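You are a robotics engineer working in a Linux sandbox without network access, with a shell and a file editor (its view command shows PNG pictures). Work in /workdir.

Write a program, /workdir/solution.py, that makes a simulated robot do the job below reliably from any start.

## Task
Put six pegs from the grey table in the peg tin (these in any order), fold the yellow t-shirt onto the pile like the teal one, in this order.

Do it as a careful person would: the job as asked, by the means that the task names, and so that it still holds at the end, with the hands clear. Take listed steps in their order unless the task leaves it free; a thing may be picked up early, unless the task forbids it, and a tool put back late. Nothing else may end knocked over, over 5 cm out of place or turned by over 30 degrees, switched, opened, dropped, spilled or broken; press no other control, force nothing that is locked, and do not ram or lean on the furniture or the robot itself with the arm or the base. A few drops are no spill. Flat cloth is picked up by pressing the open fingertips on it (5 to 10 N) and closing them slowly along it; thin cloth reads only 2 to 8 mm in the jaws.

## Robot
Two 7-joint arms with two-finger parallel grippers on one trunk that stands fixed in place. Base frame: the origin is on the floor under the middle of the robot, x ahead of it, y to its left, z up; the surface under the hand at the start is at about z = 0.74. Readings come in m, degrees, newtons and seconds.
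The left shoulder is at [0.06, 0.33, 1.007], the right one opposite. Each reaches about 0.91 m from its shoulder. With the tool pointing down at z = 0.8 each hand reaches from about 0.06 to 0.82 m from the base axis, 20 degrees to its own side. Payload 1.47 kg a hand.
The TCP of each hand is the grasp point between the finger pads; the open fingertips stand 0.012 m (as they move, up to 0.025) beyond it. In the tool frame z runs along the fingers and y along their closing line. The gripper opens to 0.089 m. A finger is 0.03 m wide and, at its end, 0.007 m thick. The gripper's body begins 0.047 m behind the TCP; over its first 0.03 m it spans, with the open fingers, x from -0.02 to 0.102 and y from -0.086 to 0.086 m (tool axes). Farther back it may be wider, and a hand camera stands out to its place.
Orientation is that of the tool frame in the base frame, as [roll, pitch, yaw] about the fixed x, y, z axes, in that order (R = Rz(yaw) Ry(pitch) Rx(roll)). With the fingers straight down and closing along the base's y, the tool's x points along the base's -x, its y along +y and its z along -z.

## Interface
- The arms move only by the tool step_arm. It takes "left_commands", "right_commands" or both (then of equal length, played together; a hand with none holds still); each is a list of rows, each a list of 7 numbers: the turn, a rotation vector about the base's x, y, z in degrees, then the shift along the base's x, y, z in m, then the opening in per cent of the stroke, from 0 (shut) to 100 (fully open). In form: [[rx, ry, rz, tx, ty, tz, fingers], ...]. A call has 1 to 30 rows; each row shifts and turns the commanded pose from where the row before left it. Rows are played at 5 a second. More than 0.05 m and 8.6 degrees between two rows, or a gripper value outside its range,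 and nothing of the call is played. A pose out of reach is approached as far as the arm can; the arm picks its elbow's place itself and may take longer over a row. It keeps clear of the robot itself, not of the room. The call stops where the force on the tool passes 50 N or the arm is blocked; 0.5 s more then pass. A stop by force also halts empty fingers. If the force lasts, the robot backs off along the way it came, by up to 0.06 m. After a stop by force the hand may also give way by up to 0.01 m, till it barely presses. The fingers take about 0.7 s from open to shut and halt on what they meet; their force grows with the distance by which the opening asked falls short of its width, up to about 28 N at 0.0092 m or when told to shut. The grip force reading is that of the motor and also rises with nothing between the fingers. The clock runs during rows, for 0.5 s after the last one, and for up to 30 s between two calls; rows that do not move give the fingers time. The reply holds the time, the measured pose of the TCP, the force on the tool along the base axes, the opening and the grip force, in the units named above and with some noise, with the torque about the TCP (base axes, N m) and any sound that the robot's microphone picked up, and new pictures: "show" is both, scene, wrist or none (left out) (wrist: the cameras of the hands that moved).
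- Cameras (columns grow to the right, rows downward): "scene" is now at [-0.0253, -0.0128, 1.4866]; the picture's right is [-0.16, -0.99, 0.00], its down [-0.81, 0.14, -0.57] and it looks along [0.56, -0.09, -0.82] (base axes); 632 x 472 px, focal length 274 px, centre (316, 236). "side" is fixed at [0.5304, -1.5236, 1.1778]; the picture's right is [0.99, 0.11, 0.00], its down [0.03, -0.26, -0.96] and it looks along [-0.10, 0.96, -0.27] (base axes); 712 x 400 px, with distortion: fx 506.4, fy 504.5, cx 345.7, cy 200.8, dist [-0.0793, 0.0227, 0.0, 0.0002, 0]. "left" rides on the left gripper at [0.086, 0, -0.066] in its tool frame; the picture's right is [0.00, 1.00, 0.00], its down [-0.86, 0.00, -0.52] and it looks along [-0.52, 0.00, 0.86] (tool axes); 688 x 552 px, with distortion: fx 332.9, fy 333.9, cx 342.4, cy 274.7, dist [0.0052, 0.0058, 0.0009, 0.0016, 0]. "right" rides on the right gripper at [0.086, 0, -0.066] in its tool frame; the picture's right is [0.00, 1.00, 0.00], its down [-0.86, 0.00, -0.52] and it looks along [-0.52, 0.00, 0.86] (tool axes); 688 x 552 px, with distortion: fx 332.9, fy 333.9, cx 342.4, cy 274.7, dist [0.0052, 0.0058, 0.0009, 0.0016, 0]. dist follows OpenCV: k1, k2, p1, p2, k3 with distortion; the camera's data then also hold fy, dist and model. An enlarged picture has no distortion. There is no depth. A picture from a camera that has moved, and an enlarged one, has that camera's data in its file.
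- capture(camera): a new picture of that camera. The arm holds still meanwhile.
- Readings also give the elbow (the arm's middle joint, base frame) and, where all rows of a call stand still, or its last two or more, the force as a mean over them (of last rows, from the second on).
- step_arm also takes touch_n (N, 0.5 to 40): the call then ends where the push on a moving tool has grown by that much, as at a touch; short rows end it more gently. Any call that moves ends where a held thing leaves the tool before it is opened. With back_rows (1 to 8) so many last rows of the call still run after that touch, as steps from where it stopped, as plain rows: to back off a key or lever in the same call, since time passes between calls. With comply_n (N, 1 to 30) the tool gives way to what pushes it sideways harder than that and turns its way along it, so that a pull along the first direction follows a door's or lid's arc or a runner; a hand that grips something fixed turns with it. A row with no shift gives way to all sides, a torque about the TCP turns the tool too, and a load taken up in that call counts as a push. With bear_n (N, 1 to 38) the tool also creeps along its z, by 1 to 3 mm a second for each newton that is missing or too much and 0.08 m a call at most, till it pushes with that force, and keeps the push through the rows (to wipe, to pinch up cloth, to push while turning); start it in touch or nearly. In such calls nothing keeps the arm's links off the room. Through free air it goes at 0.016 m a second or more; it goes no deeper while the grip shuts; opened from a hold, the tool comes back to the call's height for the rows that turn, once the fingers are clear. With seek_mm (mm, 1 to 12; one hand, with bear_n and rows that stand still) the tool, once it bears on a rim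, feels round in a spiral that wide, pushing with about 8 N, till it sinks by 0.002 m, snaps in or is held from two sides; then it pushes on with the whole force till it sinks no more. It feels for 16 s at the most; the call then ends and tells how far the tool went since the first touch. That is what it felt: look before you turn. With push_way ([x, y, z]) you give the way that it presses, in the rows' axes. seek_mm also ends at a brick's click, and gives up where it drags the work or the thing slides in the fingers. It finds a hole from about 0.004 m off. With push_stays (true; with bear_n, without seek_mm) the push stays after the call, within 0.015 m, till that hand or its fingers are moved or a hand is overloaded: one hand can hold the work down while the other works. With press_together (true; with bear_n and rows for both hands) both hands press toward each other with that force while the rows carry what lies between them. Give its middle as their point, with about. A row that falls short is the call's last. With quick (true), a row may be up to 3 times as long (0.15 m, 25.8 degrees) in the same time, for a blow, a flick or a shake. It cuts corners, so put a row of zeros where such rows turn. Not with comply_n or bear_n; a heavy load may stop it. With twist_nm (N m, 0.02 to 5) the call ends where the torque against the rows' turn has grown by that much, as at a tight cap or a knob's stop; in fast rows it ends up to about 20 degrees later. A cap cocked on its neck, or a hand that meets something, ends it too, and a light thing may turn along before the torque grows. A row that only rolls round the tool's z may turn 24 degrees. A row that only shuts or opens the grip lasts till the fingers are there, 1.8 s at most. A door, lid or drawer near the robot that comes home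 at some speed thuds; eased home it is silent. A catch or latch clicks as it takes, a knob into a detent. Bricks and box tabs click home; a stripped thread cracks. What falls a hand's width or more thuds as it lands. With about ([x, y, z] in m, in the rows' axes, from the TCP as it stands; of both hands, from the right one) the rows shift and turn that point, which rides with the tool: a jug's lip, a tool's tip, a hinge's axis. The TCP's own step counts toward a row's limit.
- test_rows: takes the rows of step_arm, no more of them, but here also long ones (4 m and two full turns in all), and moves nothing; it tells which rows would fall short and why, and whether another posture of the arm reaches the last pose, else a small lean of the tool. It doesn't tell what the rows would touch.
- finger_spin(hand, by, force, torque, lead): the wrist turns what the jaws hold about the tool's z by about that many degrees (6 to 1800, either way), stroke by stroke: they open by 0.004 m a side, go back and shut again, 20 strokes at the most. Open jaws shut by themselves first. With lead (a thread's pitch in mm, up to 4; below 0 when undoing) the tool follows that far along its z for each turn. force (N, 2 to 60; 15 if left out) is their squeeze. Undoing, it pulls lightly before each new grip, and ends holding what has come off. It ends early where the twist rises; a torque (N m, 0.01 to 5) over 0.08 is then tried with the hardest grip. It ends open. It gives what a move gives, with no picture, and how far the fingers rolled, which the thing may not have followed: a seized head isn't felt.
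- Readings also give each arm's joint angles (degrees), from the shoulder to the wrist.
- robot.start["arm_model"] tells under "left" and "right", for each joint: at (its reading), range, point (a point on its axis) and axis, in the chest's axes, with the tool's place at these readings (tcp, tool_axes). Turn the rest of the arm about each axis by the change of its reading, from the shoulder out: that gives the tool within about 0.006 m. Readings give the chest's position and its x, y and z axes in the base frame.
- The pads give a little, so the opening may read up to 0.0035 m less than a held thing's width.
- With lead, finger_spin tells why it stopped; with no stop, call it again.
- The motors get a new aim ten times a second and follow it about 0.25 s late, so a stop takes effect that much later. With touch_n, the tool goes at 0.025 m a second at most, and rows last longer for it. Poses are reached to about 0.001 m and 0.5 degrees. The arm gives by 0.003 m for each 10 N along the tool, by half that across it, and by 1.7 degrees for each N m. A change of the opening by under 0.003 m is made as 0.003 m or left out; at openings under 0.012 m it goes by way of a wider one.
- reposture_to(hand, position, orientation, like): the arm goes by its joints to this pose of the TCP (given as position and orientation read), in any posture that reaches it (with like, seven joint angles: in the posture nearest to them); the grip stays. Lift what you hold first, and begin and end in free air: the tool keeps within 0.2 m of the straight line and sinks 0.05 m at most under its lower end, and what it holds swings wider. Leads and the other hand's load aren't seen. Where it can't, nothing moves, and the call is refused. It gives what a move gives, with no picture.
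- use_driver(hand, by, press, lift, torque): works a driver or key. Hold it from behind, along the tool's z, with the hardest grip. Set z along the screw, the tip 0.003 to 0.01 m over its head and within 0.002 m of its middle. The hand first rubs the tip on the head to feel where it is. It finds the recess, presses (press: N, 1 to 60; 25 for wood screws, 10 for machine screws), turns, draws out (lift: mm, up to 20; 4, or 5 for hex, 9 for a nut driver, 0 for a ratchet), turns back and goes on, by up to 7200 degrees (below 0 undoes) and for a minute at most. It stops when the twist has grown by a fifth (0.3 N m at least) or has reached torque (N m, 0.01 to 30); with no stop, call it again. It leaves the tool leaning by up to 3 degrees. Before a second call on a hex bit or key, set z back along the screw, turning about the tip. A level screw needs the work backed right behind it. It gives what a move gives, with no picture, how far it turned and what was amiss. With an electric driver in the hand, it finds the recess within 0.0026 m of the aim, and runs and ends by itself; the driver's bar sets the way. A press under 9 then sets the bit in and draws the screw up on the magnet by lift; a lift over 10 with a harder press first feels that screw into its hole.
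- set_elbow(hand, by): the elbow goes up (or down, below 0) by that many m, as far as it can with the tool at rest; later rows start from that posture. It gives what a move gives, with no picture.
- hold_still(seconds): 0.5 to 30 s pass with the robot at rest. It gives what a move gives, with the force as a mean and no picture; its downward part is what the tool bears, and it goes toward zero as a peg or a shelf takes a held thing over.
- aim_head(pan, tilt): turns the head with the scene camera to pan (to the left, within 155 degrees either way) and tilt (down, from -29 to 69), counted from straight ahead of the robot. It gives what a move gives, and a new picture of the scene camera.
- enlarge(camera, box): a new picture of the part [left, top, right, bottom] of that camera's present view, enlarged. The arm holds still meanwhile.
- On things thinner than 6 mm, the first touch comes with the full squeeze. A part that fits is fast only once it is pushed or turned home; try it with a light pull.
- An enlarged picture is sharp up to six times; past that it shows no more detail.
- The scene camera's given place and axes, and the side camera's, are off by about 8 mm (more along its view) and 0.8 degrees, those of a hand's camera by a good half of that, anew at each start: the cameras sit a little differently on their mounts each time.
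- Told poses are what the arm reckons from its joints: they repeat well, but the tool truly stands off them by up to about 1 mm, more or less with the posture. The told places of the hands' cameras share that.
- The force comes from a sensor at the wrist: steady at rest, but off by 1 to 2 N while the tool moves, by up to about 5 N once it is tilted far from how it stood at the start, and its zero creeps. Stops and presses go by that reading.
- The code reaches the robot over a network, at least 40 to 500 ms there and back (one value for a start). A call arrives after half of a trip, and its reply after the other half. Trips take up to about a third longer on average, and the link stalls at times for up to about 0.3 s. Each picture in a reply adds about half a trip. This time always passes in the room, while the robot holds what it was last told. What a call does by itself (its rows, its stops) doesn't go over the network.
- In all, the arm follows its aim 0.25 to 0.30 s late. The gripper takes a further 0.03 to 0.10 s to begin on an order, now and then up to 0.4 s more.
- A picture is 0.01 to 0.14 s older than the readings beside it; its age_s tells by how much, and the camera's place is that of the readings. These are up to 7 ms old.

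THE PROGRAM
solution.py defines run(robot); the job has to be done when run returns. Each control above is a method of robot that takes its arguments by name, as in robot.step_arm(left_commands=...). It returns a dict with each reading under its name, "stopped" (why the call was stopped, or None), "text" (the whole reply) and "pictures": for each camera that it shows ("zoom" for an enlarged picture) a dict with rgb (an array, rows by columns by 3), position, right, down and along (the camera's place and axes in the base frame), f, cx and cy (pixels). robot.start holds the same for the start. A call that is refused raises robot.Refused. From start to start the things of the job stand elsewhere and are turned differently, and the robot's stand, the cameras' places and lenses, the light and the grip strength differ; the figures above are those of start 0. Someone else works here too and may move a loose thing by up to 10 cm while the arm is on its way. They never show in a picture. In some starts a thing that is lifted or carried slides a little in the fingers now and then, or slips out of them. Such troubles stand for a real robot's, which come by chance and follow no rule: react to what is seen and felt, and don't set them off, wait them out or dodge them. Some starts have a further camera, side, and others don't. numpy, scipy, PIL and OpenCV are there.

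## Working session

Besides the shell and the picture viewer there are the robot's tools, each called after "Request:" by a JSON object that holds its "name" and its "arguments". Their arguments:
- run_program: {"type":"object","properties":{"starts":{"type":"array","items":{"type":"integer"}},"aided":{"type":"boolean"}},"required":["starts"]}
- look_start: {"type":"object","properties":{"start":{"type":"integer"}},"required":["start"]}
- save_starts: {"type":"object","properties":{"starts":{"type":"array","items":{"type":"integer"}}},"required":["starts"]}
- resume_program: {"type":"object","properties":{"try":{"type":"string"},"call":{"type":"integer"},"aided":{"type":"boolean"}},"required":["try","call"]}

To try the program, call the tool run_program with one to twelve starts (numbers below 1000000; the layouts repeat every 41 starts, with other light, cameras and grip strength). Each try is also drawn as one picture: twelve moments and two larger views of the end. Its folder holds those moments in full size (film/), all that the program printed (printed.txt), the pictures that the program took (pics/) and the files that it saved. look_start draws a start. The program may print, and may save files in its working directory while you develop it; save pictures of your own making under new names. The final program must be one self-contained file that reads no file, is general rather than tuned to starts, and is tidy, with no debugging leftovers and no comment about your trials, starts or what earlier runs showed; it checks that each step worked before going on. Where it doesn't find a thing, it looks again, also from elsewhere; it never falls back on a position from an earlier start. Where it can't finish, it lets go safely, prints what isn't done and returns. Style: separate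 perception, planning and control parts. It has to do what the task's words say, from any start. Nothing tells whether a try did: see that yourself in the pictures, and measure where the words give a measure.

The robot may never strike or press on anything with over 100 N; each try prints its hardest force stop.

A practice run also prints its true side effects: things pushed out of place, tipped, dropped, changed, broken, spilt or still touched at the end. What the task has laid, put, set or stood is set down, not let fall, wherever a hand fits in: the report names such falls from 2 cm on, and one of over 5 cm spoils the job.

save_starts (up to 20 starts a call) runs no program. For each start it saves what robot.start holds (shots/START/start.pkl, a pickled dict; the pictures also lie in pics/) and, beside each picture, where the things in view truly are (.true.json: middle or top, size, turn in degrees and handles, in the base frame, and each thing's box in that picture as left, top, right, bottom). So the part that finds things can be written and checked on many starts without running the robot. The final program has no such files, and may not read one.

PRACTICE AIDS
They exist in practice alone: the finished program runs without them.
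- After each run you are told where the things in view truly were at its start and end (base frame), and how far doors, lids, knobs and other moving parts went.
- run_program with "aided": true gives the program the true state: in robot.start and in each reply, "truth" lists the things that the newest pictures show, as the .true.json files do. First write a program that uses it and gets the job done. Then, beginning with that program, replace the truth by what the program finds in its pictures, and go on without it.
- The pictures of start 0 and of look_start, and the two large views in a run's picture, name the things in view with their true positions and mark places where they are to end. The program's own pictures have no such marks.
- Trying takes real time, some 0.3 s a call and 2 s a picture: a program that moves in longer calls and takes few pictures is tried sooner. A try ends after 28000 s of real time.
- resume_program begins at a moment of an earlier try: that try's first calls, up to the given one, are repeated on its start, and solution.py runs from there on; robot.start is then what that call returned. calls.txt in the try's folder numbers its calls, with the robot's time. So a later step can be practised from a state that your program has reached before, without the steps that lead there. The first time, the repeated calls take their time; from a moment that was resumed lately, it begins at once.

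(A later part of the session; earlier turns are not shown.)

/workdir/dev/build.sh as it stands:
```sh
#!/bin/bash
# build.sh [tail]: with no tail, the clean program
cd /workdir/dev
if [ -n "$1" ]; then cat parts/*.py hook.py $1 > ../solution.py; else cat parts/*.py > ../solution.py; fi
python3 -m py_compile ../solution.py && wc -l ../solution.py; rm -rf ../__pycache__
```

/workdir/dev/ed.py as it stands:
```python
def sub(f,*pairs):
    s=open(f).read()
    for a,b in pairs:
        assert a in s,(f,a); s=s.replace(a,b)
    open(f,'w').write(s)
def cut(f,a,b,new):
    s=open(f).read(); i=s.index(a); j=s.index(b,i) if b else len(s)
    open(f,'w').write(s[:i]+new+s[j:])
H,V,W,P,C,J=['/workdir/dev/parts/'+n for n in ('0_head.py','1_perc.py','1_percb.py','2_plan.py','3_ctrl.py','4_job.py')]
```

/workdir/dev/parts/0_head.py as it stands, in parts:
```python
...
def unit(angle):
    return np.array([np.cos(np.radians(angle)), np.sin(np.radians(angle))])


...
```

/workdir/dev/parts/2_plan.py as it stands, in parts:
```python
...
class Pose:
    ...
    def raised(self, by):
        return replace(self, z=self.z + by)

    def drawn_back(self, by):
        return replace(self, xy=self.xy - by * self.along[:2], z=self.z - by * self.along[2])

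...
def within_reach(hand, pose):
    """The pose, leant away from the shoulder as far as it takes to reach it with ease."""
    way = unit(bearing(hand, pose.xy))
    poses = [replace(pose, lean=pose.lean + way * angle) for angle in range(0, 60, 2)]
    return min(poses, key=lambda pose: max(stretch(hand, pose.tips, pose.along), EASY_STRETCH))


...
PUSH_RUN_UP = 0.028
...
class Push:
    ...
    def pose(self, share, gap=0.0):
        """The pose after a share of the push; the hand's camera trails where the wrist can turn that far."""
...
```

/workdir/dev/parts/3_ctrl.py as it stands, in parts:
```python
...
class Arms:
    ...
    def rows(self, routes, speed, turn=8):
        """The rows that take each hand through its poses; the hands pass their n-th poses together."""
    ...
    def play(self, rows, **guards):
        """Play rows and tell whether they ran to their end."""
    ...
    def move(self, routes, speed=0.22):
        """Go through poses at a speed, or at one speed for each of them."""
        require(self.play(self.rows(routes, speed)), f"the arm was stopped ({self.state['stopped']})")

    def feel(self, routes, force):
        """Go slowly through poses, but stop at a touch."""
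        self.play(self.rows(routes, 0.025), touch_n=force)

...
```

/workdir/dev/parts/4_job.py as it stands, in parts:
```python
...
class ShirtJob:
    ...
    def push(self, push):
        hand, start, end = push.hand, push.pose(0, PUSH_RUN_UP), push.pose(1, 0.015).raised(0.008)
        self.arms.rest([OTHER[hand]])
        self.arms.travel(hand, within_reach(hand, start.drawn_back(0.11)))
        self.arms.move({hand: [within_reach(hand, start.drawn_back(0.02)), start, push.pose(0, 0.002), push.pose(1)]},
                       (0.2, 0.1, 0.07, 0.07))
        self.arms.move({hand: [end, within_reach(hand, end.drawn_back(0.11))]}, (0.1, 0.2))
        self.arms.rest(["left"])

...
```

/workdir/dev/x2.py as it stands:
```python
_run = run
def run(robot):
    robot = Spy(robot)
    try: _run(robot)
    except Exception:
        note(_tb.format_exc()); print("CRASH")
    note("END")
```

```bash
cd /workdir/dev; cat > p4.py <<'E'
from ed import *
sub(J,('''        self.arms.move({hand: [within_reach(hand, start.drawn_back(0.02)), start, push.pose(0, 0.002), push.pose(1)]},
                       (0.2, 0.1, 0.07, 0.07))
        self.arms.move({hand: [end, within_reach(hand, end.drawn_back(0.11))]}, (0.1, 0.2))
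''','''        self.arms.move({hand: [within_reach(hand, start.drawn_back(0.02)), start]}, (0.2, 0.1))
        self.arms.feel({hand: [push.pose(0, 0.002), push.pose(1)]}, 10)
        here = self.arms.pose(hand)
        clear = replace(here, xy=here.xy - 0.015 * unit(push.facing), z=here.z + 0.008)
        self.arms.play(self.arms.rows({hand: [clear, within_reach(hand, clear.drawn_back(0.11))]}, (0.1, 0.2)))
'''),
('hand, start, end = push.hand, push.pose(0, PUSH_RUN_UP), push.pose(1, 0.015).raised(0.008)','hand, start = push.hand, push.pose(0, PUSH_RUN_UP)'))
E
python3 p4.py; ./build.sh x2.py; cat mock2.py | head -40; timeout 500 python3 mock2.py 16 | tail -3
```

```text
1328 ../solution.py
# dry run of the shirt job and peg job with fake perception
import sys,json,numpy as np,os
sys.path.insert(0,'/workdir/dev'); os.chdir('/tmp')
from mock import Mock
import glob
for f in sorted(glob.glob('/workdir/dev/parts/*.py')): exec(open(f).read())
L=json.load(open('/workdir/dev/layouts.json'))
class M(Mock):
    def step_arm(s,**k):
        json.dumps(k); st=Mock.step_arm(s,**k)
        for h in HANDS:
            if k.get(h+'_commands'):
                g=k[h+'_commands'][-1][6]; st[h+'_opening']=g/100*STROKE if g else 0.015
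        return st
    def test_rows(s,**k):
        json.dumps(k); assert all(len(v)<=30 for v in k.values()),[len(v) for v in k.values()]; return {'text':'ok'}
    def reposture_to(s,**k):
        json.dumps(k); h=k['hand']; s.st=dict(s.st); s.st[h+'_position']=k['position']; s.st[h+'_orientation']=k['orientation']; s.st[h+'_joint angles']=k['like']; return s.st
for n in sys.argv[1:]:
    T=L[n]; r=M(int(n)); arms=Arms(r); eyes=Eyes(r,arms)
    sh=Frame(np.array(T['shirt'][:2]),T['shirt'][2]).moved(-.232); tin=Box(np.array(T['tin'][:2]),T['tin'][2],.16,.15); pile=Box(np.array(T['teal'][:2]),T['teal'][2],.214,.177)
    th=Things(sh,tin,pile); arms.rest()
    find_pegs=lambda v,w:[cur[0]]; tin_is_at=lambda *a:True; lies_by_cloth=lambda *a:False
    pj=PegJob(arms,eyes,th); pk=pj.pick_up; cur=[None]
    def pick(h,p,s): cur[0]=p; return pk(h,p,s)
    pj.pick_up=pick
    for p in T['pegs']: pj.put_away(Box(np.array(p[:2]),p[2],.098,.015))
    print('pegs',pj.count,r.st['time_s'])
    find_shirt=lambda v,w:sh; find_cloth=lambda v,w:1; shirt_by_right_side=lambda p,n:sh.moved(v=.023); strip_frame=lambda p,n:n
    find_pile=find_packet=lambda v,w:replace(pile,origin=w.origin,angle=w.angle)
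    ShirtJob(arms,eyes,th).run(); arms.let_go(); print(n,'ok',r.st['time_s'])Traceback (most recent call last):
  File "/workdir/dev/mock2.py", line 21, in <module>
    sh=Frame(np.array(T['shirt'][:2]),T['shirt'][2]).moved(-.232); tin=Box(np.array(T['tin'][:2]),T['tin'][2],.16,.15); pile=Box(np.array(T['teal'][:2]),T['teal'][2],.214,.177)
                                                                                    ~^^^^^^^
KeyError: 'tin'
```

```bash
cd /workdir/dev; sed -i 's/def pick(h,p,s): cur\[0\]=p; return pk(h,p,s)/def pick(p,s): cur[0]=p; return pk(p,s)/' mock2.py; timeout 500 python3 mock2.py 37 12 | tail -5
```

```text
pegs 6 109.89999999999992
37 ok 222.89999999999995
pegs 6 133.8999999999999
12 ok 264.2
```

Request:
{"name": "run_program", "arguments": {"starts": [168,180,196,176,184,190,179,186,201,187,192,175], "aided": true}}

```text
start 168: the program ran to its end; ended at 566 s after 334 calls; force stops 0; side effects: none; picture: runs/014_start168/film.png
truly, at the start (base frame, m): peg middle [0.613, 0.357, 0.748], turned -30.0 degrees; peg tin top [0.833, 0.281, 0.744], turned 88.0 degrees; peg middle [0.416, -0.475, 0.748], turned -89.0 degrees; peg middle [0.386, -0.356, 0.748], turned 114.0 degrees; peg middle [0.495, 0.326, 0.748], turned -47.0 degrees; peg middle [0.717, 0.284, 0.748], turned -97.0 degrees; peg middle [0.541, -0.636, 0.748], turned -77.0 degrees; yellow t-shirt middle [0.526, -0.055, 0.742], its own corners (two of the hem, then the upper outer ends) [[0.294, 0.112, 0.742], [0.295, -0.221, 0.742], [0.641, -0.307, 0.743], [0.641, 0.198, 0.743]], the middle of its top edge [0.729, -0.055, 0.742], 100% lying open; folded teal t-shirt middle [0.624, -0.449, 0.771], turned -100.0 degrees; folded blue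 t-shirt middle [0.634, -0.451, 0.75], turned -102.0 degrees
truly, at the end (base frame, m): peg middle [0.836, 0.347, 0.752], turned -2.0 degrees; peg tin top [0.833, 0.281, 0.744], turned 88.0 degrees; peg middle [0.835, 0.23, 0.752], turned 177.0 degrees; peg middle [0.835, 0.272, 0.752], turned -8.0 degrees; peg middle [0.837, 0.325, 0.752], turned -2.0 degrees; peg middle [0.829, 0.254, 0.752], turned -7.0 degrees; peg middle [0.84, 0.305, 0.752], turned 176.0 degrees; yellow t-shirt middle [0.623, -0.442, 0.795], its own corners (two of the hem, then the upper outer ends) [[0.717, -0.393, 0.788], [0.695, -0.525, 0.791], [0.691, -0.402, 0.794], [0.687, -0.475, 0.789]], the middle of its top edge [0.74, -0.439, 0.777], 29% lying open; fudge box middle [0.435, -0.76, 0.75], turned -8.0 degrees; folded teal t-shirt middle [0.618, -0.443, 0.771], turned -94.0 degrees; folded blue t-shirt middle [0.624, -0.448, 0.75], turned -96.0 degrees
truly, parts that move: blue mailer left inner wall turns from 90 (shut) to 0 (open) degrees: 0 at the start, 0 to 0 on the way, 0 at the end; blue mailer left wall top turns from 90 (shut) to 0 (open) degrees: 0 at the start, 0 to 0 on the way, 0 at the end; blue mailer left back ear turns from 90 (shut) to 0 (open) degrees: 0 at the start, 0 to 0 on the way, 0 at the end; blue mailer left lid wing turns from 90 (shut) to 0 (open) degrees: 0 at the start, 0 to 0 on the way, 0 at the end; blue mailer left outer wall turns from 90 (shut) to 0 (open) degrees: -0 at the start, -0 to -0 on the way, -0 at the end; blue mailer left front ear turns from 90 (shut) to 0 (open) degrees: -0 at the start, -0 to -0 on the way, -0 at the end

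start 180: the program ran to its end; ended at 642 s after 369 calls; force stops 0; side effects: tee pile was pushed out of place; picture: runs/014_start180/film.png
truly, at the start (base frame, m): peg middle [0.356, 0.435, 0.748], turned -7.0 degrees; peg tin top [0.854, 0.449, 0.744], turned -100.0 degrees; peg middle [0.428, 0.256, 0.748], turned -121.0 degrees; peg middle [0.39, -0.263, 0.748], turned -74.0 degrees; peg middle [0.476, 0.509, 0.748], turned 177.0 degrees; peg middle [0.338, -0.478, 0.748], turned 32.0 degrees; peg middle [0.546, -0.583, 0.748], turned -4.0 degrees; yellow t-shirt middle [0.535, 0.018, 0.742], its own corners (two of the hem, then the upper outer ends) [[0.302, 0.183, 0.742], [0.305, -0.15, 0.742], [0.652, -0.233, 0.743], [0.647, 0.272, 0.743]], the middle of its top edge [0.738, 0.02, 0.742], 100% lying open; folded teal t-shirt middle [0.589, -0.397, 0.771], turned -101.0 degrees; folded blue t-shirt middle [0.599, -0.399, 0.75], turned -104.0 degrees
truly, at the end (base frame, m): peg middle [0.852, 0.489, 0.752], turned 7.0 degrees; peg tin top [0.854, 0.449, 0.744], turned -100.0 degrees; peg middle [0.851, 0.385, 0.752], turned 176.0 degrees; peg middle [0.856, 0.447, 0.752], turned -174.0 degrees; peg middle [0.854, 0.464, 0.752], turned 6.0 degrees; peg middle [0.858, 0.431, 0.752], turned 7.0 degrees; peg middle [0.853, 0.455, 0.764], turned 6.0 degrees; yellow t-shirt middle [0.419, -0.364, 0.796], its own corners (two of the hem, then the upper outer ends) [[0.52, -0.289, 0.782], [0.487, -0.428, 0.786], [0.479, -0.316, 0.806], [0.456, -0.4, 0.792]], the middle of its top edge [0.533, -0.381, 0.783], 29% lying open; folded teal t-shirt middle [0.428, -0.37, 0.771], turned -98.0 degrees; fudge box middle [0.435, -0.71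, 0.75], turned -8.0 degrees; folded blue t-shirt middle [0.438, -0.373, 0.75], turned -101.0 degrees; blue mailer left inner wall middle [0.43, -0.843, 0.741], turned to 0.0 degrees (shut 90.0, open 0.0)
truly, parts that move: blue mailer left inner wall turns from 90 (shut) to 0 (open) degrees: 0 at the start, 0 to 0 on the way, 0 at the end; blue mailer left wall top turns from 90 (shut) to 0 (open) degrees: 0 at the start, 0 to 0 on the way, 0 at the end; blue mailer left outer wall turns from 90 (shut) to 0 (open) degrees: -0 at the start, -0 to -0 on the way, -0 at the end; blue mailer left back ear turns from 90 (shut) to 0 (open) degrees: 0 at the start, 0 to 0 on the way, 0 at the end; blue mailer left lid wing turns from 90 (shut) to 0 (open) degrees: 0 at the start, 0 to 0 on the way, 0 at the end
Not done: fold the shirt onto the pile; the pile is not back in its place.

start 196: the program ran to its end; ended at 660 s after 356 calls; force stops 0; side effects: tee pile was pushed out of place; picture: runs/014_start196/film.png
truly, at the start (base frame, m): peg middle [0.479, -0.581, 0.748], turned 7.0 degrees; peg tin top [0.804, 0.409, 0.744], turned 74.0 degrees; peg middle [0.44, 0.414, 0.748], turned -17.0 degrees; peg middle [0.369, -0.453, 0.748], turned 94.0 degrees; peg middle [0.358, -0.337, 0.748], turned 5.0 degrees; peg middle [0.483, 0.22, 0.748], turned -80.0 degrees; peg middle [0.461, 0.506, 0.748], turned -8.0 degrees; yellow t-shirt middle [0.526, -0.005, 0.742], its own corners (two of the hem, then the upper outer ends) [[0.294, 0.162, 0.742], [0.295, -0.171, 0.742], [0.641, -0.257, 0.743], [0.641, 0.248, 0.743]], the middle of its top edge [0.729, -0.005, 0.742], 100% lying open; folded teal t-shirt middle [0.561, -0.387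, 0.771], turned -98.0 degrees; folded blue t-shirt middle [0.571, -0.391, 0.75], turned -101.0 degrees; peg tin middle [0.804, 0.409, 0.765], turned 74.0 degrees
truly, at the end (base frame, m): peg middle [0.797, 0.466, 0.752], turned 5.0 degrees; peg tin top [0.804, 0.409, 0.744], turned 74.0 degrees; peg middle [0.809, 0.354, 0.752], turned 8.0 degrees; peg middle [0.801, 0.412, 0.752], turned 7.0 degrees; peg middle [0.801, 0.431, 0.752], turned 8.0 degrees; peg middle [0.808, 0.373, 0.752], turned -174.0 degrees; peg middle [0.805, 0.391, 0.752], turned 7.0 degrees; yellow t-shirt middle [0.417, -0.365, 0.796], its own corners (two of the hem, then the upper outer ends) [[0.485, -0.338, 0.792], [0.493, -0.424, 0.786], [0.48, -0.378, 0.793], [0.467, -0.379, 0.792]], the middle of its top edge [0.53, -0.373, 0.783], 28% lying open; folded teal t-shirt middle [0.425, -0.366, 0.771], turned -93.0 degrees; fudge box middle [0.435, -0.71, 0.75], turned -8.0 degrees; folded blue t-shirt middle [0.435, -0.366, 0.75], turned -95.0 degrees; blue mailer left inner wall middle [0.43, -0.843, 0.741], turned to 0.0 degrees (shut 90.0, open 0.0)
truly, parts that move: blue mailer left inner wall turns from 90 (shut) to 0 (open) degrees: 0 at the start, 0 to 0 on the way, 0 at the end; blue mailer left wall top turns from 90 (shut) to 0 (open) degrees: 0 at the start, 0 to 0 on the way, 0 at the end; blue mailer left outer wall turns from 90 (shut) to 0 (open) degrees: -0 at the start, -0 to -0 on the way, -0 at the end; blue mailer left back ear turns from 90 (shut) to 0 (open) degrees: 0 at the start, 0 to 0 on the way, 0 at the end; blue mailer left front ear turns from 90 (shut) to 0 (open) degrees: -0 at the start, -0 to -0 on the way, -0 at the end
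Not done: fold the shirt onto the pile; the pile is not back in its place.

start 176: the program ran to its end; ended at 617 s after 327 calls; force stops 0; side effects: none; picture: runs/014_start176/film.png
truly, at the start (base frame, m): peg middle [0.579, 0.355, 0.748], turned -133.0 degrees; peg tin top [0.737, 0.338, 0.744], turned -13.0 degrees; peg middle [0.445, 0.264, 0.748], turned 103.0 degrees; peg middle [0.562, -0.468, 0.748], turned -13.0 degrees; peg middle [0.514, -0.579, 0.748], turned -104.0 degrees; peg middle [0.567, -0.371, 0.748], turned -38.0 degrees; peg middle [0.589, 0.141, 0.748], turned 90.0 degrees; yellow t-shirt middle [0.676, -0.105, 0.742], its own corners (two of the hem, then the upper outer ends) [[0.445, 0.062, 0.742], [0.445, -0.271, 0.742], [0.791, -0.357, 0.743], [0.791, 0.148, 0.743]], the middle of its top edge [0.879, -0.105, 0.742], 100% lying open; peg tin middle [0.737, 0.338, 0.765], turned -13.0 degrees
truly, at the end (base frame, m): peg middle [0.737, 0.387, 0.752], turned -178.0 degrees; peg tin top [0.737, 0.338, 0.744], turned -13.0 degrees; peg middle [0.742, 0.281, 0.752], turned 179.0 degrees; peg middle [0.74, 0.331, 0.752], turned -179.0 degrees; peg middle [0.738, 0.369, 0.752], turned 3.0 degrees; peg middle [0.739, 0.311, 0.752], turned 1.0 degrees; peg middle [0.739, 0.35, 0.752], turned -1.0 degrees; yellow t-shirt middle [0.807, -0.511, 0.795], its own corners (two of the hem, then the upper outer ends) [[0.872, -0.454, 0.783], [0.9, -0.54, 0.787], [0.844, -0.437, 0.802], [0.857, -0.509, 0.788]], the middle of its top edge [0.917, -0.465, 0.778], 27% lying open
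truly, parts that move: blue mailer left inner wall turns from 90 (shut) to 0 (open) degrees: 0 at the start, 0 to 0 on the way, 0 at the end; blue mailer left front ear turns from 90 (shut) to 0 (open) degrees: -0 at the start, -0 to -0 on the way, -0 at the end; blue mailer left wall top turns from 90 (shut) to 0 (open) degrees: 0 at the start, 0 to 0 on the way, 0 at the end; blue mailer left lid wing turns from 90 (shut) to 0 (open) degrees: 0 at the start, 0 to 0 on the way, 0 at the end; blue mailer left back ear turns from 90 (shut) to 0 (open) degrees: 0 at the start, 0 to 0 on the way, 0 at the end; blue mailer left outer wall turns from 90 (shut) to 0 (open) degrees: -0 at the start, -0 to -0 on the way, -0 at the end

start 184: the program ran to its end; ended at 654 s after 354 calls; force stops 0; side effects: none; picture: runs/014_start184/film.png
truly, at the start (base frame, m): peg middle [0.526, -0.191, 0.748], turned 18.0 degrees; peg tin top [0.754, 0.421, 0.744], turned -96.0 degrees; peg middle [0.56, 0.506, 0.748], turned 150.0 degrees; peg middle [0.614, -0.529, 0.748], turned 104.0 degrees; peg middle [0.546, -0.453, 0.748], turned -116.0 degrees; peg middle [0.745, 0.56, 0.748], turned -168.0 degrees; peg middle [0.604, 0.422, 0.748], turned -5.0 degrees; yellow t-shirt middle [0.676, 0.045, 0.742], its own corners (two of the hem, then the upper outer ends) [[0.444, 0.212, 0.742], [0.445, -0.121, 0.742], [0.791, -0.207, 0.743], [0.791, 0.298, 0.743]], the middle of its top edge [0.879, 0.045, 0.742], 100% lying open; peg tin middle [0.754, 0.421, 0.765], turned -96.0 degrees
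truly, at the end (base frame, m): peg middle [0.746, 0.473, 0.752], turned 7.0 degrees; peg tin top [0.754, 0.421, 0.744], turned -96.0 degrees; peg middle [0.763, 0.375, 0.752], turned -171.0 degrees; peg middle [0.756, 0.423, 0.752], turned -172.0 degrees; peg middle [0.751, 0.449, 0.752], turned 6.0 degrees; peg middle [0.758, 0.406, 0.752], turned -172.0 degrees; peg middle [0.758, 0.425, 0.767], turned -173.0 degrees; yellow t-shirt middle [0.797, -0.36, 0.796], its own corners (two of the hem, then the upper outer ends) [[0.904, -0.328, 0.787], [0.852, -0.415, 0.798], [0.874, -0.336, 0.799], [0.846, -0.396, 0.792]], the middle of its top edge [0.905, -0.388, 0.774], 27% lying open; fudge box middle [0.585, -0.66, 0.75], turned -8.0 degrees
truly, parts that move: blue mailer left inner wall turns from 90 (shut) to 0 (open) degrees: 0 at the start, 0 to 0 on the way, 0 at the end; blue mailer left wall top turns from 90 (shut) to 0 (open) degrees: 0 at the start, 0 to 0 on the way, 0 at the end; blue mailer left outer wall turns from 90 (shut) to 0 (open) degrees: -0 at the start, -0 to -0 on the way, -0 at the end; blue mailer left front ear turns from 90 (shut) to 0 (open) degrees: -0 at the start, -0 to -0 on the way, -0 at the end; blue mailer left back ear turns from 90 (shut) to 0 (open) degrees: 0 at the start, 0 to 0 on the way, 0 at the end; blue mailer left lid wing turns from 90 (shut) to 0 (open) degrees: 0 at the start, 0 to 0 on the way, 0 at the end

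start 190: the program ran to its end; ended at 584 s after 297 calls; force stops 0; side effects: none; picture: runs/014_start190/film.png
truly, at the start (base frame, m): peg middle [0.59, 0.155, 0.748], turned 148.0 degrees; peg tin top [0.767, 0.39, 0.744], turned -68.0 degrees; peg middle [0.559, 0.346, 0.748], turned -15.0 degrees; peg middle [0.491, 0.426, 0.748], turned -5.0 degrees; peg middle [0.487, -0.577, 0.748], turned -25.0 degrees; peg middle [0.513, -0.435, 0.748], turned 78.0 degrees; peg middle [0.491, -0.667, 0.748], turned 9.0 degrees; yellow t-shirt middle [0.676, -0.055, 0.742], its own corners (two of the hem, then the upper outer ends) [[0.445, 0.112, 0.742], [0.445, -0.221, 0.742], [0.791, -0.307, 0.743], [0.791, 0.197, 0.743]], the middle of its top edge [0.879, -0.055, 0.742], 100% lying open; folded teal t-shirt middle [0.751, -0.451, 0.771], turned -90.0 degrees; folded blue t-shirt middle [0.761, -0.448, 0.75], turned -93.0 degrees; peg tin middle [0.767, 0.39, 0.765], turned -68.0 degrees
truly, at the end (base frame, m): peg middle [0.757, 0.419, 0.752], turned 18.0 degrees; peg tin top [0.767, 0.39, 0.744], turned -68.0 degrees; peg middle [0.771, 0.331, 0.752], turned 6.0 degrees; peg middle [0.77, 0.389, 0.752], turned -167.0 degrees; peg middle [0.767, 0.404, 0.752], turned -167.0 degrees; peg middle [0.769, 0.36, 0.752], turned 7.0 degrees; peg middle [0.766, 0.396, 0.765], turned 13.0 degrees; yellow t-shirt middle [0.749, -0.443, 0.794], its own corners (two of the hem, then the upper outer ends) [[0.834, -0.388, 0.787], [0.843, -0.532, 0.756], [0.807, -0.412, 0.803], [0.806, -0.439, 0.788]], the middle of its top edge [0.862, -0.447, 0.777], 28% lying open
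truly, parts that move: blue mailer left inner wall turns from 90 (shut) to 0 (open) degrees: 0 at the start, 0 to 0 on the way, 0 at the end; blue mailer left wall top turns from 90 (shut) to 0 (open) degrees: 0 at the start, 0 to 0 on the way, 0 at the end; blue mailer left outer wall turns from 90 (shut) to 0 (open) degrees: -0 at the start, -0 to -0 on the way, -0 at the end; blue mailer left front ear turns from 90 (shut) to 0 (open) degrees: -0 at the start, -0 to -0 on the way, -0 at the end; blue mailer left back ear turns from 90 (shut) to 0 (open) degrees: 0 at the start, 0 to 0 on the way, 0 at the end; blue mailer left lid wing turns from 90 (shut) to 0 (open) degrees: 0 at the start, 0 to 0 on the way, 0 at the end

start 179: the program ran to its end; ended at 495 s after 242 calls; force stops 0; side effects: none; picture: runs/014_start179/film.png
truly, at the start (base frame, m): peg middle [0.546, 0.586, 0.748], turned -66.0 degrees; peg tin top [0.696, 0.529, 0.744], turned -55.0 degrees; peg middle [0.525, -0.151, 0.748], turned -3.0 degrees; peg middle [0.496, -0.483, 0.748], turned 80.0 degrees; peg middle [0.542, 0.316, 0.748], turned 170.0 degrees; peg middle [0.488, 0.397, 0.748], turned -51.0 degrees; peg middle [0.504, -0.343, 0.748], turned -109.0 degrees; yellow t-shirt middle [0.626, 0.095, 0.742], its own corners (two of the hem, then the upper outer ends) [[0.395, 0.262, 0.742], [0.395, -0.071, 0.742], [0.741, -0.157, 0.743], [0.741, 0.347, 0.743]], the middle of its top edge [0.829, 0.095, 0.742], 100% lying open; peg tin middle [0.696, 0.529, 0.765], turned -55.0 degrees; folded teal t-shirt middle [0.694, -0.321, 0.771], turned -60.0 degrees; folded blue t-shirt middle [0.7, -0.316, 0.75], turned -63.0 degrees
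truly, at the end (base frame, m): peg middle [0.681, 0.582, 0.752], turned -162.0 degrees; peg tin top [0.696, 0.529, 0.744], turned -55.0 degrees; peg middle [0.713, 0.476, 0.752], turned 18.0 degrees; peg middle [0.7, 0.53, 0.752], turned -162.0 degrees; peg middle [0.69, 0.551, 0.752], turned 17.0 degrees; peg middle [0.704, 0.514, 0.752], turned -162.0 degrees; peg middle [0.699, 0.53, 0.767], turned -163.0 degrees; yellow t-shirt middle [0.688, -0.329, 0.796], its own corners (two of the hem, then the upper outer ends) [[0.74, -0.231, 0.791], [0.804, -0.355, 0.787], [0.76, -0.287, 0.783], [0.734, -0.315, 0.792]], the middle of its top edge [0.778, -0.261, 0.783], 29% lying open; fudge box middle [0.535, -0.61, 0.75], turned -8.0 degrees; blue mailer left inner wall middle [0.53, -0.743, 0.741], turned to 0.0 degrees (shut 90.0, open 0.0); blue mailer left front ear middle [0.444, -0.826, 0.741], turned to -0.0 degrees (shut 90.0, open 0.0); blue mailer left wall top middle [0.53, -0.778, 0.741], turned to 0.0 degrees (shut 90.0, open 0.0)
truly, parts that move: blue mailer left inner wall turns from 90 (shut) to 0 (open) degrees: 0 at the start, 0 to 0 on the way, 0 at the end; blue mailer left front ear turns from 90 (shut) to 0 (open) degrees: -0 at the start, -0 to -0 on the way, -0 at the end; blue mailer left wall top turns from 90 (shut) to 0 (open) degrees: 0 at the start, 0 to 0 on the way, 0 at the end; blue mailer left outer wall turns from 90 (shut) to 0 (open) degrees: -0 at the start, -0 to -0 on the way, -0 at the end; blue mailer left back ear turns from 90 (shut) to 0 (open) degrees: 0 at the start, 0 to 0 on the way, 0 at the end; blue mailer left lid wing turns from 90 (shut) to 0 (open) degrees: 0 at the start, 0 to 0 on the way, 0 at the end

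start 186: the program ran to its end; ended at 517 s after 252 calls; force stops 0; side effects: none; picture: runs/014_start186/film.png
truly, at the start (base frame, m): peg middle [0.474, -0.295, 0.748], turned -95.0 degrees; peg tin top [0.765, 0.52, 0.744], turned -8.0 degrees; peg middle [0.531, 0.602, 0.748], turned -127.0 degrees; peg middle [0.606, 0.422, 0.748], turned -141.0 degrees; peg middle [0.491, 0.369, 0.748], turned -151.0 degrees; peg middle [0.486, -0.493, 0.748], turned -118.0 degrees; peg middle [0.563, -0.169, 0.748], turned -37.0 degrees; yellow t-shirt middle [0.676, 0.095, 0.742], its own corners (two of the hem, then the upper outer ends) [[0.444, 0.262, 0.742], [0.445, -0.071, 0.742], [0.791, -0.157, 0.743], [0.791, 0.348, 0.743]], the middle of its top edge [0.879, 0.095, 0.742], 100% lying open; folded teal t-shirt middle [0.766, -0.336, 0.771], turned -81.0 degrees; folded blue t-shirt middle [0.777, -0.324, 0.75], turned -83.0 degrees
truly, at the end (base frame, m): peg middle [0.755, 0.569, 0.752], turned -166.0 degrees; peg tin top [0.765, 0.52, 0.744], turned -8.0 degrees; peg middle [0.765, 0.493, 0.752], turned 178.0 degrees; peg middle [0.768, 0.527, 0.752], turned -178.0 degrees; peg middle [0.757, 0.553, 0.752], turned 13.0 degrees; peg middle [0.767, 0.51, 0.752], turned 2.0 degrees; peg middle [0.768, 0.52, 0.767], turned -165.0 degrees; yellow t-shirt middle [0.751, -0.343, 0.795], its own corners (two of the hem, then the upper outer ends) [[0.837, -0.29, 0.785], [0.849, -0.414, 0.785], [0.811, -0.291, 0.799], [0.797, -0.342, 0.793]], the middle of its top edge [0.867, -0.319, 0.783], 29% lying open; fudge box middle [0.585, -0.61, 0.75], turned -8.0 degrees
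truly, parts that move: blue mailer left inner wall turns from 90 (shut) to 0 (open) degrees: 0 at the start, 0 to 0 on the way, 0 at the end; blue mailer left wall top turns from 90 (shut) to 0 (open) degrees: 0 at the start, 0 to 0 on the way, 0 at the end; blue mailer left front ear turns from 90 (shut) to 0 (open) degrees: -0 at the start, -0 to -0 on the way, -0 at the end; blue mailer left outer wall turns from 90 (shut) to 0 (open) degrees: -0 at the start, -0 to -0 on the way, -0 at the end; blue mailer left back ear turns from 90 (shut) to 0 (open) degrees: 0 at the start, 0 to 0 on the way, 0 at the end; blue mailer left lid wing turns from 90 (shut) to 0 (open) degrees: 0 at the start, 0 to 0 on the way, 0 at the end

start 201: the program ran to its end; ended at 503 s after 288 calls; force stops 0; side effects: none; picture: runs/014_start201/film.png
truly, at the start (base frame, m): peg middle [0.772, 0.375, 0.748], turned 86.0 degrees; peg tin top [0.935, 0.37, 0.744], turned -103.0 degrees; peg middle [0.652, 0.273, 0.748], turned -7.0 degrees; peg middle [0.414, -0.31, 0.748], turned 69.0 degrees; peg middle [0.594, 0.364, 0.748], turned 161.0 degrees; peg middle [0.51, -0.338, 0.748], turned 83.0 degrees; peg middle [0.487, -0.458, 0.748], turned 90.0 degrees; yellow t-shirt middle [0.626, -0.005, 0.742], its own corners (two of the hem, then the upper outer ends) [[0.394, 0.162, 0.742], [0.395, -0.171, 0.742], [0.741, -0.257, 0.743], [0.741, 0.248, 0.743]], the middle of its top edge [0.829, -0.005, 0.742], 100% lying open; folded teal t-shirt middle [0.697, -0.421, 0.771], turned -108.0 degrees; folded blue t-shirt middle [0.706, -0.419, 0.75], turned -111.0 degrees
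truly, at the end (base frame, m): peg middle [0.925, 0.397, 0.752], turned 168.0 degrees; peg tin top [0.935, 0.37, 0.744], turned -103.0 degrees; peg middle [0.907, 0.325, 0.752], turned -12.0 degrees; peg middle [0.911, 0.341, 0.752], turned 167.0 degrees; peg middle [0.92, 0.374, 0.752], turned 168.0 degrees; peg middle [0.917, 0.357, 0.752], turned 167.0 degrees; peg middle [0.918, 0.387, 0.762], turned -12.0 degrees; yellow t-shirt middle [0.698, -0.422, 0.795], its own corners (two of the hem, then the upper outer ends) [[0.798, -0.404, 0.785], [0.752, -0.501, 0.793], [0.76, -0.44, 0.796], [0.776, -0.397, 0.81]], the middle of its top edge [0.801, -0.468, 0.773], 29% lying open; fudge box middle [0.535, -0.71, 0.75], turned -8.0 degrees
truly, parts that move: blue mailer left inner wall turns from 90 (shut) to 0 (open) degrees: 0 at the start, 0 to 0 on the way, 0 at the end; blue mailer left wall top turns from 90 (shut) to 0 (open) degrees: 0 at the start, 0 to 0 on the way, 0 at the end; blue mailer left back ear turns from 90 (shut) to 0 (open) degrees: 0 at the start, 0 to 0 on the way, 0 at the end; blue mailer left lid wing turns from 90 (shut) to 0 (open) degrees: 0 at the start, 0 to 0 on the way, 0 at the end; blue mailer left outer wall turns from 90 (shut) to 0 (open) degrees: -0 at the start, -0 to -0 on the way, -0 at the end

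start 187: the program ran to its end; ended at 554 s after 312 calls; force stops 0; side effects: none; picture: runs/014_start187/film.png
truly, at the start (base frame, m): peg middle [0.482, -0.648, 0.748], turned -61.0 degrees; peg tin top [0.881, 0.364, 0.744], turned -118.0 degrees; peg middle [0.603, -0.255, 0.748], turned 10.0 degrees; peg middle [0.555, -0.63, 0.748], turned -105.0 degrees; peg middle [0.677, 0.351, 0.748], turned 82.0 degrees; peg middle [0.498, 0.229, 0.748], turned 86.0 degrees; peg middle [0.573, 0.347, 0.748], turned 132.0 degrees; yellow t-shirt middle [0.676, -0.055, 0.742], its own corners (two of the hem, then the upper outer ends) [[0.444, 0.112, 0.742], [0.445, -0.221, 0.742], [0.791, -0.307, 0.743], [0.791, 0.198, 0.743]], the middle of its top edge [0.879, -0.055, 0.742], 100% lying open
truly, at the end (base frame, m): peg middle [0.88, 0.418, 0.752], turned 1.0 degrees; peg tin top [0.881, 0.364, 0.744], turned -118.0 degrees; peg middle [0.845, 0.313, 0.752], turned 155.0 degrees; peg middle [0.889, 0.397, 0.752], turned 173.0 degrees; peg middle [0.875, 0.323, 0.752], turned -16.0 degrees; peg middle [0.882, 0.37, 0.752], turned -17.0 degrees; peg middle [0.882, 0.352, 0.752], turned -16.0 degrees; yellow t-shirt middle [0.729, -0.468, 0.797], its own corners (two of the hem, then the upper outer ends) [[0.799, -0.456, 0.788], [0.802, -0.497, 0.796], [0.795, -0.431, 0.806], [0.774, -0.482, 0.794]], the middle of its top edge [0.843, -0.464, 0.782], 27% lying open
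truly, parts that move: blue mailer left inner wall turns from 90 (shut) to 0 (open) degrees: 0 at the start, 0 to 0 on the way, 0 at the end; blue mailer left wall top turns from 90 (shut) to 0 (open) degrees: 0 at the start, 0 to 0 on the way, 0 at the end; blue mailer left outer wall turns from 90 (shut) to 0 (open) degrees: -0 at the start, -0 to -0 on the way, -0 at the end; blue mailer left front ear turns from 90 (shut) to 0 (open) degrees: -0 at the start, -0 to -0 on the way, -0 at the end; blue mailer left back ear turns from 90 (shut) to 0 (open) degrees: 0 at the start, 0 to 0 on the way, 0 at the end; blue mailer left lid wing turns from 90 (shut) to 0 (open) degrees: 0 at the start, 0 to 0 on the way, 0 at the end

start 192: the program ran to its end; ended at 587 s after 279 calls; force stops 0; side effects: none; picture: runs/014_start192/film.png
truly, at the start (base frame, m): peg middle [0.393, 0.194, 0.748], turned 3.0 degrees; peg tin top [0.563, 0.319, 0.744], turned 108.0 degrees; peg middle [0.353, -0.589, 0.748], turned -32.0 degrees; peg middle [0.353, -0.454, 0.748], turned 9.0 degrees; peg middle [0.349, -0.693, 0.748], turned 135.0 degrees; peg middle [0.324, 0.291, 0.748], turned 80.0 degrees; peg middle [0.403, 0.303, 0.748], turned 95.0 degrees; yellow t-shirt middle [0.526, -0.105, 0.742], its own corners (two of the hem, then the upper outer ends) [[0.295, 0.062, 0.742], [0.295, -0.271, 0.742], [0.641, -0.357, 0.743], [0.641, 0.148, 0.743]], the middle of its top edge [0.729, -0.105, 0.742], 100% lying open
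truly, at the end (base frame, m): peg middle [0.569, 0.372, 0.752], turned 179.0 degrees; peg tin top [0.563, 0.319, 0.744], turned 108.0 degrees; peg middle [0.562, 0.261, 0.752], turned -1.0 degrees; peg middle [0.564, 0.327, 0.752], turned -1.0 degrees; peg middle [0.565, 0.352, 0.752], turned -1.0 degrees; peg middle [0.564, 0.278, 0.752], turned 0.0 degrees; peg middle [0.565, 0.311, 0.752], turned 179.0 degrees; yellow t-shirt middle [0.554, -0.549, 0.798], its own corners (two of the hem, then the upper outer ends) [[0.605, -0.495, 0.785], [0.637, -0.562, 0.788], [0.603, -0.498, 0.801], [0.613, -0.535, 0.79]], the middle of its top edge [0.661, -0.501, 0.783], 28% lying open; folded teal t-shirt middle [0.563, -0.539, 0.771], turned -67.0 degrees; folded blue t-shirt middle [0.57, -0.537, 0.75], turned -67.0 degrees; fudge box middle [0.435, -0.81, 0.75], turned -8.0 degrees
truly, parts that move: blue mailer left inner wall turns from 90 (shut) to 0 (open) degrees: 0 at the start, 0 to 0 on the way, 0 at the end; blue mailer left outer wall turns from 90 (shut) to 0 (open) degrees: -0 at the start, -0 to -0 on the way, -0 at the end; blue mailer left front ear turns from 90 (shut) to 0 (open) degrees: -0 at the start, -0 to -0 on the way, -0 at the end; blue mailer left back ear turns from 90 (shut) to 0 (open) degrees: 0 at the start, 0 to 0 on the way, 0 at the end; blue mailer left lid wing turns from 90 (shut) to 0 (open) degrees: 0 at the start, 0 to 0 on the way, 0 at the end

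start 175: the program ran to its end; ended at 516 s after 275 calls; force stops 0; side effects: none; picture: runs/014_start175/film.png
truly, at the start (base frame, m): peg middle [0.501, 0.53, 0.748], turned -145.0 degrees; peg tin top [0.809, 0.446, 0.744], turned -74.0 degrees; peg middle [0.329, 0.522, 0.748], turned 139.0 degrees; peg middle [0.563, 0.431, 0.748], turned -129.0 degrees; peg middle [0.362, -0.406, 0.748], turned 32.0 degrees; peg middle [0.29, -0.28, 0.748], turned 70.0 degrees; peg middle [0.451, -0.527, 0.748], turned 113.0 degrees; yellow t-shirt middle [0.476, 0.045, 0.742], its own corners (two of the hem, then the upper outer ends) [[0.245, 0.212, 0.742], [0.245, -0.121, 0.742], [0.591, -0.207, 0.743], [0.591, 0.297, 0.743]], the middle of its top edge [0.679, 0.045, 0.742], 100% lying open; folded teal t-shirt middle [0.587, -0.336, 0.771], turned -98.0 degrees; folded blue t-shirt middle [0.597, -0.34, 0.75], turned -100.0 degrees
truly, at the end (base frame, m): peg middle [0.805, 0.5, 0.752], turned -172.0 degrees; peg tin top [0.809, 0.446, 0.744], turned -74.0 degrees; peg middle [0.825, 0.388, 0.752], turned -170.0 degrees; peg middle [0.817, 0.423, 0.752], turned -171.0 degrees; peg middle [0.812, 0.472, 0.752], turned -167.0 degrees; peg middle [0.818, 0.44, 0.752], turned 13.0 degrees; peg middle [0.811, 0.455, 0.752], turned -165.0 degrees; yellow t-shirt middle [0.584, -0.338, 0.797], its own corners (two of the hem, then the upper outer ends) [[0.662, -0.31, 0.788], [0.663, -0.408, 0.787], [0.654, -0.34, 0.799], [0.628, -0.302, 0.814]], the middle of its top edge [0.698, -0.363, 0.782], 28% lying open; fudge box middle [0.385, -0.66, 0.75], turned -8.0 degrees; blue mailer left inner wall middle [0.38, -0.793, 0.741], turned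 to 0.0 degrees (shut 90.0, open 0.0); blue mailer left wall top middle [0.38, -0.828, 0.741], turned to 0.0 degrees (shut 90.0, open 0.0); blue mailer left outer wall middle [0.38, -0.864, 0.741], turned to -0.0 degrees (shut 90.0, open 0.0); blue mailer left front ear middle [0.294, -0.876, 0.741], turned to -0.0 degrees (shut 90.0, open 0.0); folded teal t-shirt middle [0.588, -0.339, 0.771], turned -99.0 degrees
truly, parts that move: blue mailer left inner wall turns from 90 (shut) to 0 (open) degrees: 0 at the start, 0 to 0 on the way, 0 at the end; blue mailer left wall top turns from 90 (shut) to 0 (open) degrees: 0 at the start, 0 to 0 on the way, 0 at the end; blue mailer left outer wall turns from 90 (shut) to 0 (open) degrees: -0 at the start, -0 to -0 on the way, -0 at the end; blue mailer left front ear turns from 90 (shut) to 0 (open) degrees: -0 at the start, -0 to -0 on the way, -0 at the end; blue mailer left back ear turns from 90 (shut) to 0 (open) degrees: 0 at the start, 0 to 0 on the way, 0 at the end; blue mailer left lid wing turns from 90 (shut) to 0 (open) degrees: 0 at the start, 0 to 0 on the way, 0 at the end
```

```bash
cd /workdir; wc -l dev/parts/*; python3 dev/pp.py 014 180 196 168 2>&1 | tail -50
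```

```text
  100 dev/parts/0_head.py
  104 dev/parts/1_perc.py
  202 dev/parts/1_percb.py
  387 dev/parts/2_plan.py
  132 dev/parts/3_ctrl.py
  338 dev/parts/4_job.py
 1263 total
180 F f169 l0,0 o0.089 len160 sl-1 z-0.010 F[-0.2,0.1,0.2] b(163,8,3) t(163,7,3)
180 T f-11 l13,-20 o0.013 len70 sl1 z F b(0,0,0) t(0,0,0) y(0,0,0)
180 T f-11 l13,-20 o0.013 len70 sl-1 z F b(0,0,0) t(0,0,0) y(0,0,0)
180 T f-11 l13,-20 o0.013 len70 sl-1 z F b(0,0,0) t(0,0,0) y(0,0,0)
180 T f-11 l13,-20 o0.013 len70 sl-1 z F b(0,0,0) t(0,0,0) y(0,0,0)
180 T f-11 l13,-20 o0.013 len70 sl-1 z F b(0,0,0) t(0,0,0) y(0,0,0)
180 T f-11 l13,-20 o0.013 len70 sl-1 z F b(0,0,0) t(0,0,0) y(0,0,0)
180 T f-11 l13,-20 o0.013 len70 sl-1 z F b(0,0,0) t(0,0,0) y(0,0,0)
180 T f-11 l13,-20 o0.013 len70 sl-1 z F b(0,0,0) t(0,0,0) y(0,0,0)
180 T f-11 l13,-20 o0.013 len70 sl-1 z F b(0,0,0) t(0,0,0) y(0,0,0)
180 T f-11 l13,-20 o0.013 len70 sl-1 z F b(0,0,0) t(0,0,0) y(0,0,0)
196 F f172 l10,0 o0.089 len139 sl-3 z-0.007 F[0.8,0.0,0.4] b(138,2,6) t(137,6,5)
196 T f-7 l13,-20 o0.013 len70 sl-2 z F b(0,0,0) t(0,0,0) y(0,0,0)
196 T f-7 l13,-20 o0.013 len70 sl-2 z F b(0,0,0) t(0,0,0) y(0,0,0)
196 T f-7 l13,-20 o0.013 len70 sl-2 z F b(0,0,0) t(0,0,0) y(0,0,0)
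196 T f-7 l13,-20 o0.013 len70 sl-2 z F b(0,0,0) t(0,0,0) y(0,0,0)
196 T f-7 l13,-20 o0.013 len70 sl-2 z F b(0,0,0) t(0,0,0) y(0,0,0)
196 T f-7 l13,-20 o0.013 len70 sl-2 z F b(0,0,0) t(0,0,0) y(0,0,0)
196 T f-7 l13,-20 o0.013 len70 sl-2 z F b(0,0,0) t(0,0,0) y(0,0,0)
196 T f-7 l13,-20 o0.013 len70 sl-2 z F b(0,0,0) t(0,0,0) y(0,0,0)
196 T f-7 l13,-20 o0.013 len70 sl-2 z F b(0,0,0) t(0,0,0) y(0,0,0)
196 T f-7 l13,-20 o0.013 len70 sl-2 z F b(0,0,0) t(0,0,0) y(0,0,0)
168 F f171 l-10,0 o0.089 len228 sl-12 z-0.005 F[0.0,-0.2,0.2] b(227,14,9) t(228,16,9)
168 T f-5 l13,-10 o0.016 len70 sl-3 z F b(0,0,0) t(0,0,0) y(0,0,0)
168 T f-95 l13,0 o0.078 len132 sl22 z-0.002 F[0.0,-0.2,0.2] b(133,-28,-6) t(128,-26,-5) y(136,-27,0)
168 T f-9 l13,10 o0.016 len70 sl22 z0.007 F[-0.2,-0.5,0.1] b(70,-8,0) t(76,-8,0) y(79,-8,0)
168 T f-9 l13,0 o0.078 len109 sl16 z-0.002 F[-0.4,-0.3,0.0] b(61,-14,-6) t(59,-16,-6) y(61,-16,0)
168 T f81 l13,0 o0.078 len93 sl-29 z-0.003 F[-0.2,-0.1,0.0] b(78,19,7) t(81,20,7) y(87,20,0)
168 T f-9 l13,0 o0.078 len21 sl-12 z-0.002 F[-0.6,-0.1,-0.1] b(28,8,2) t(28,6,1) y(30,6,0)
```

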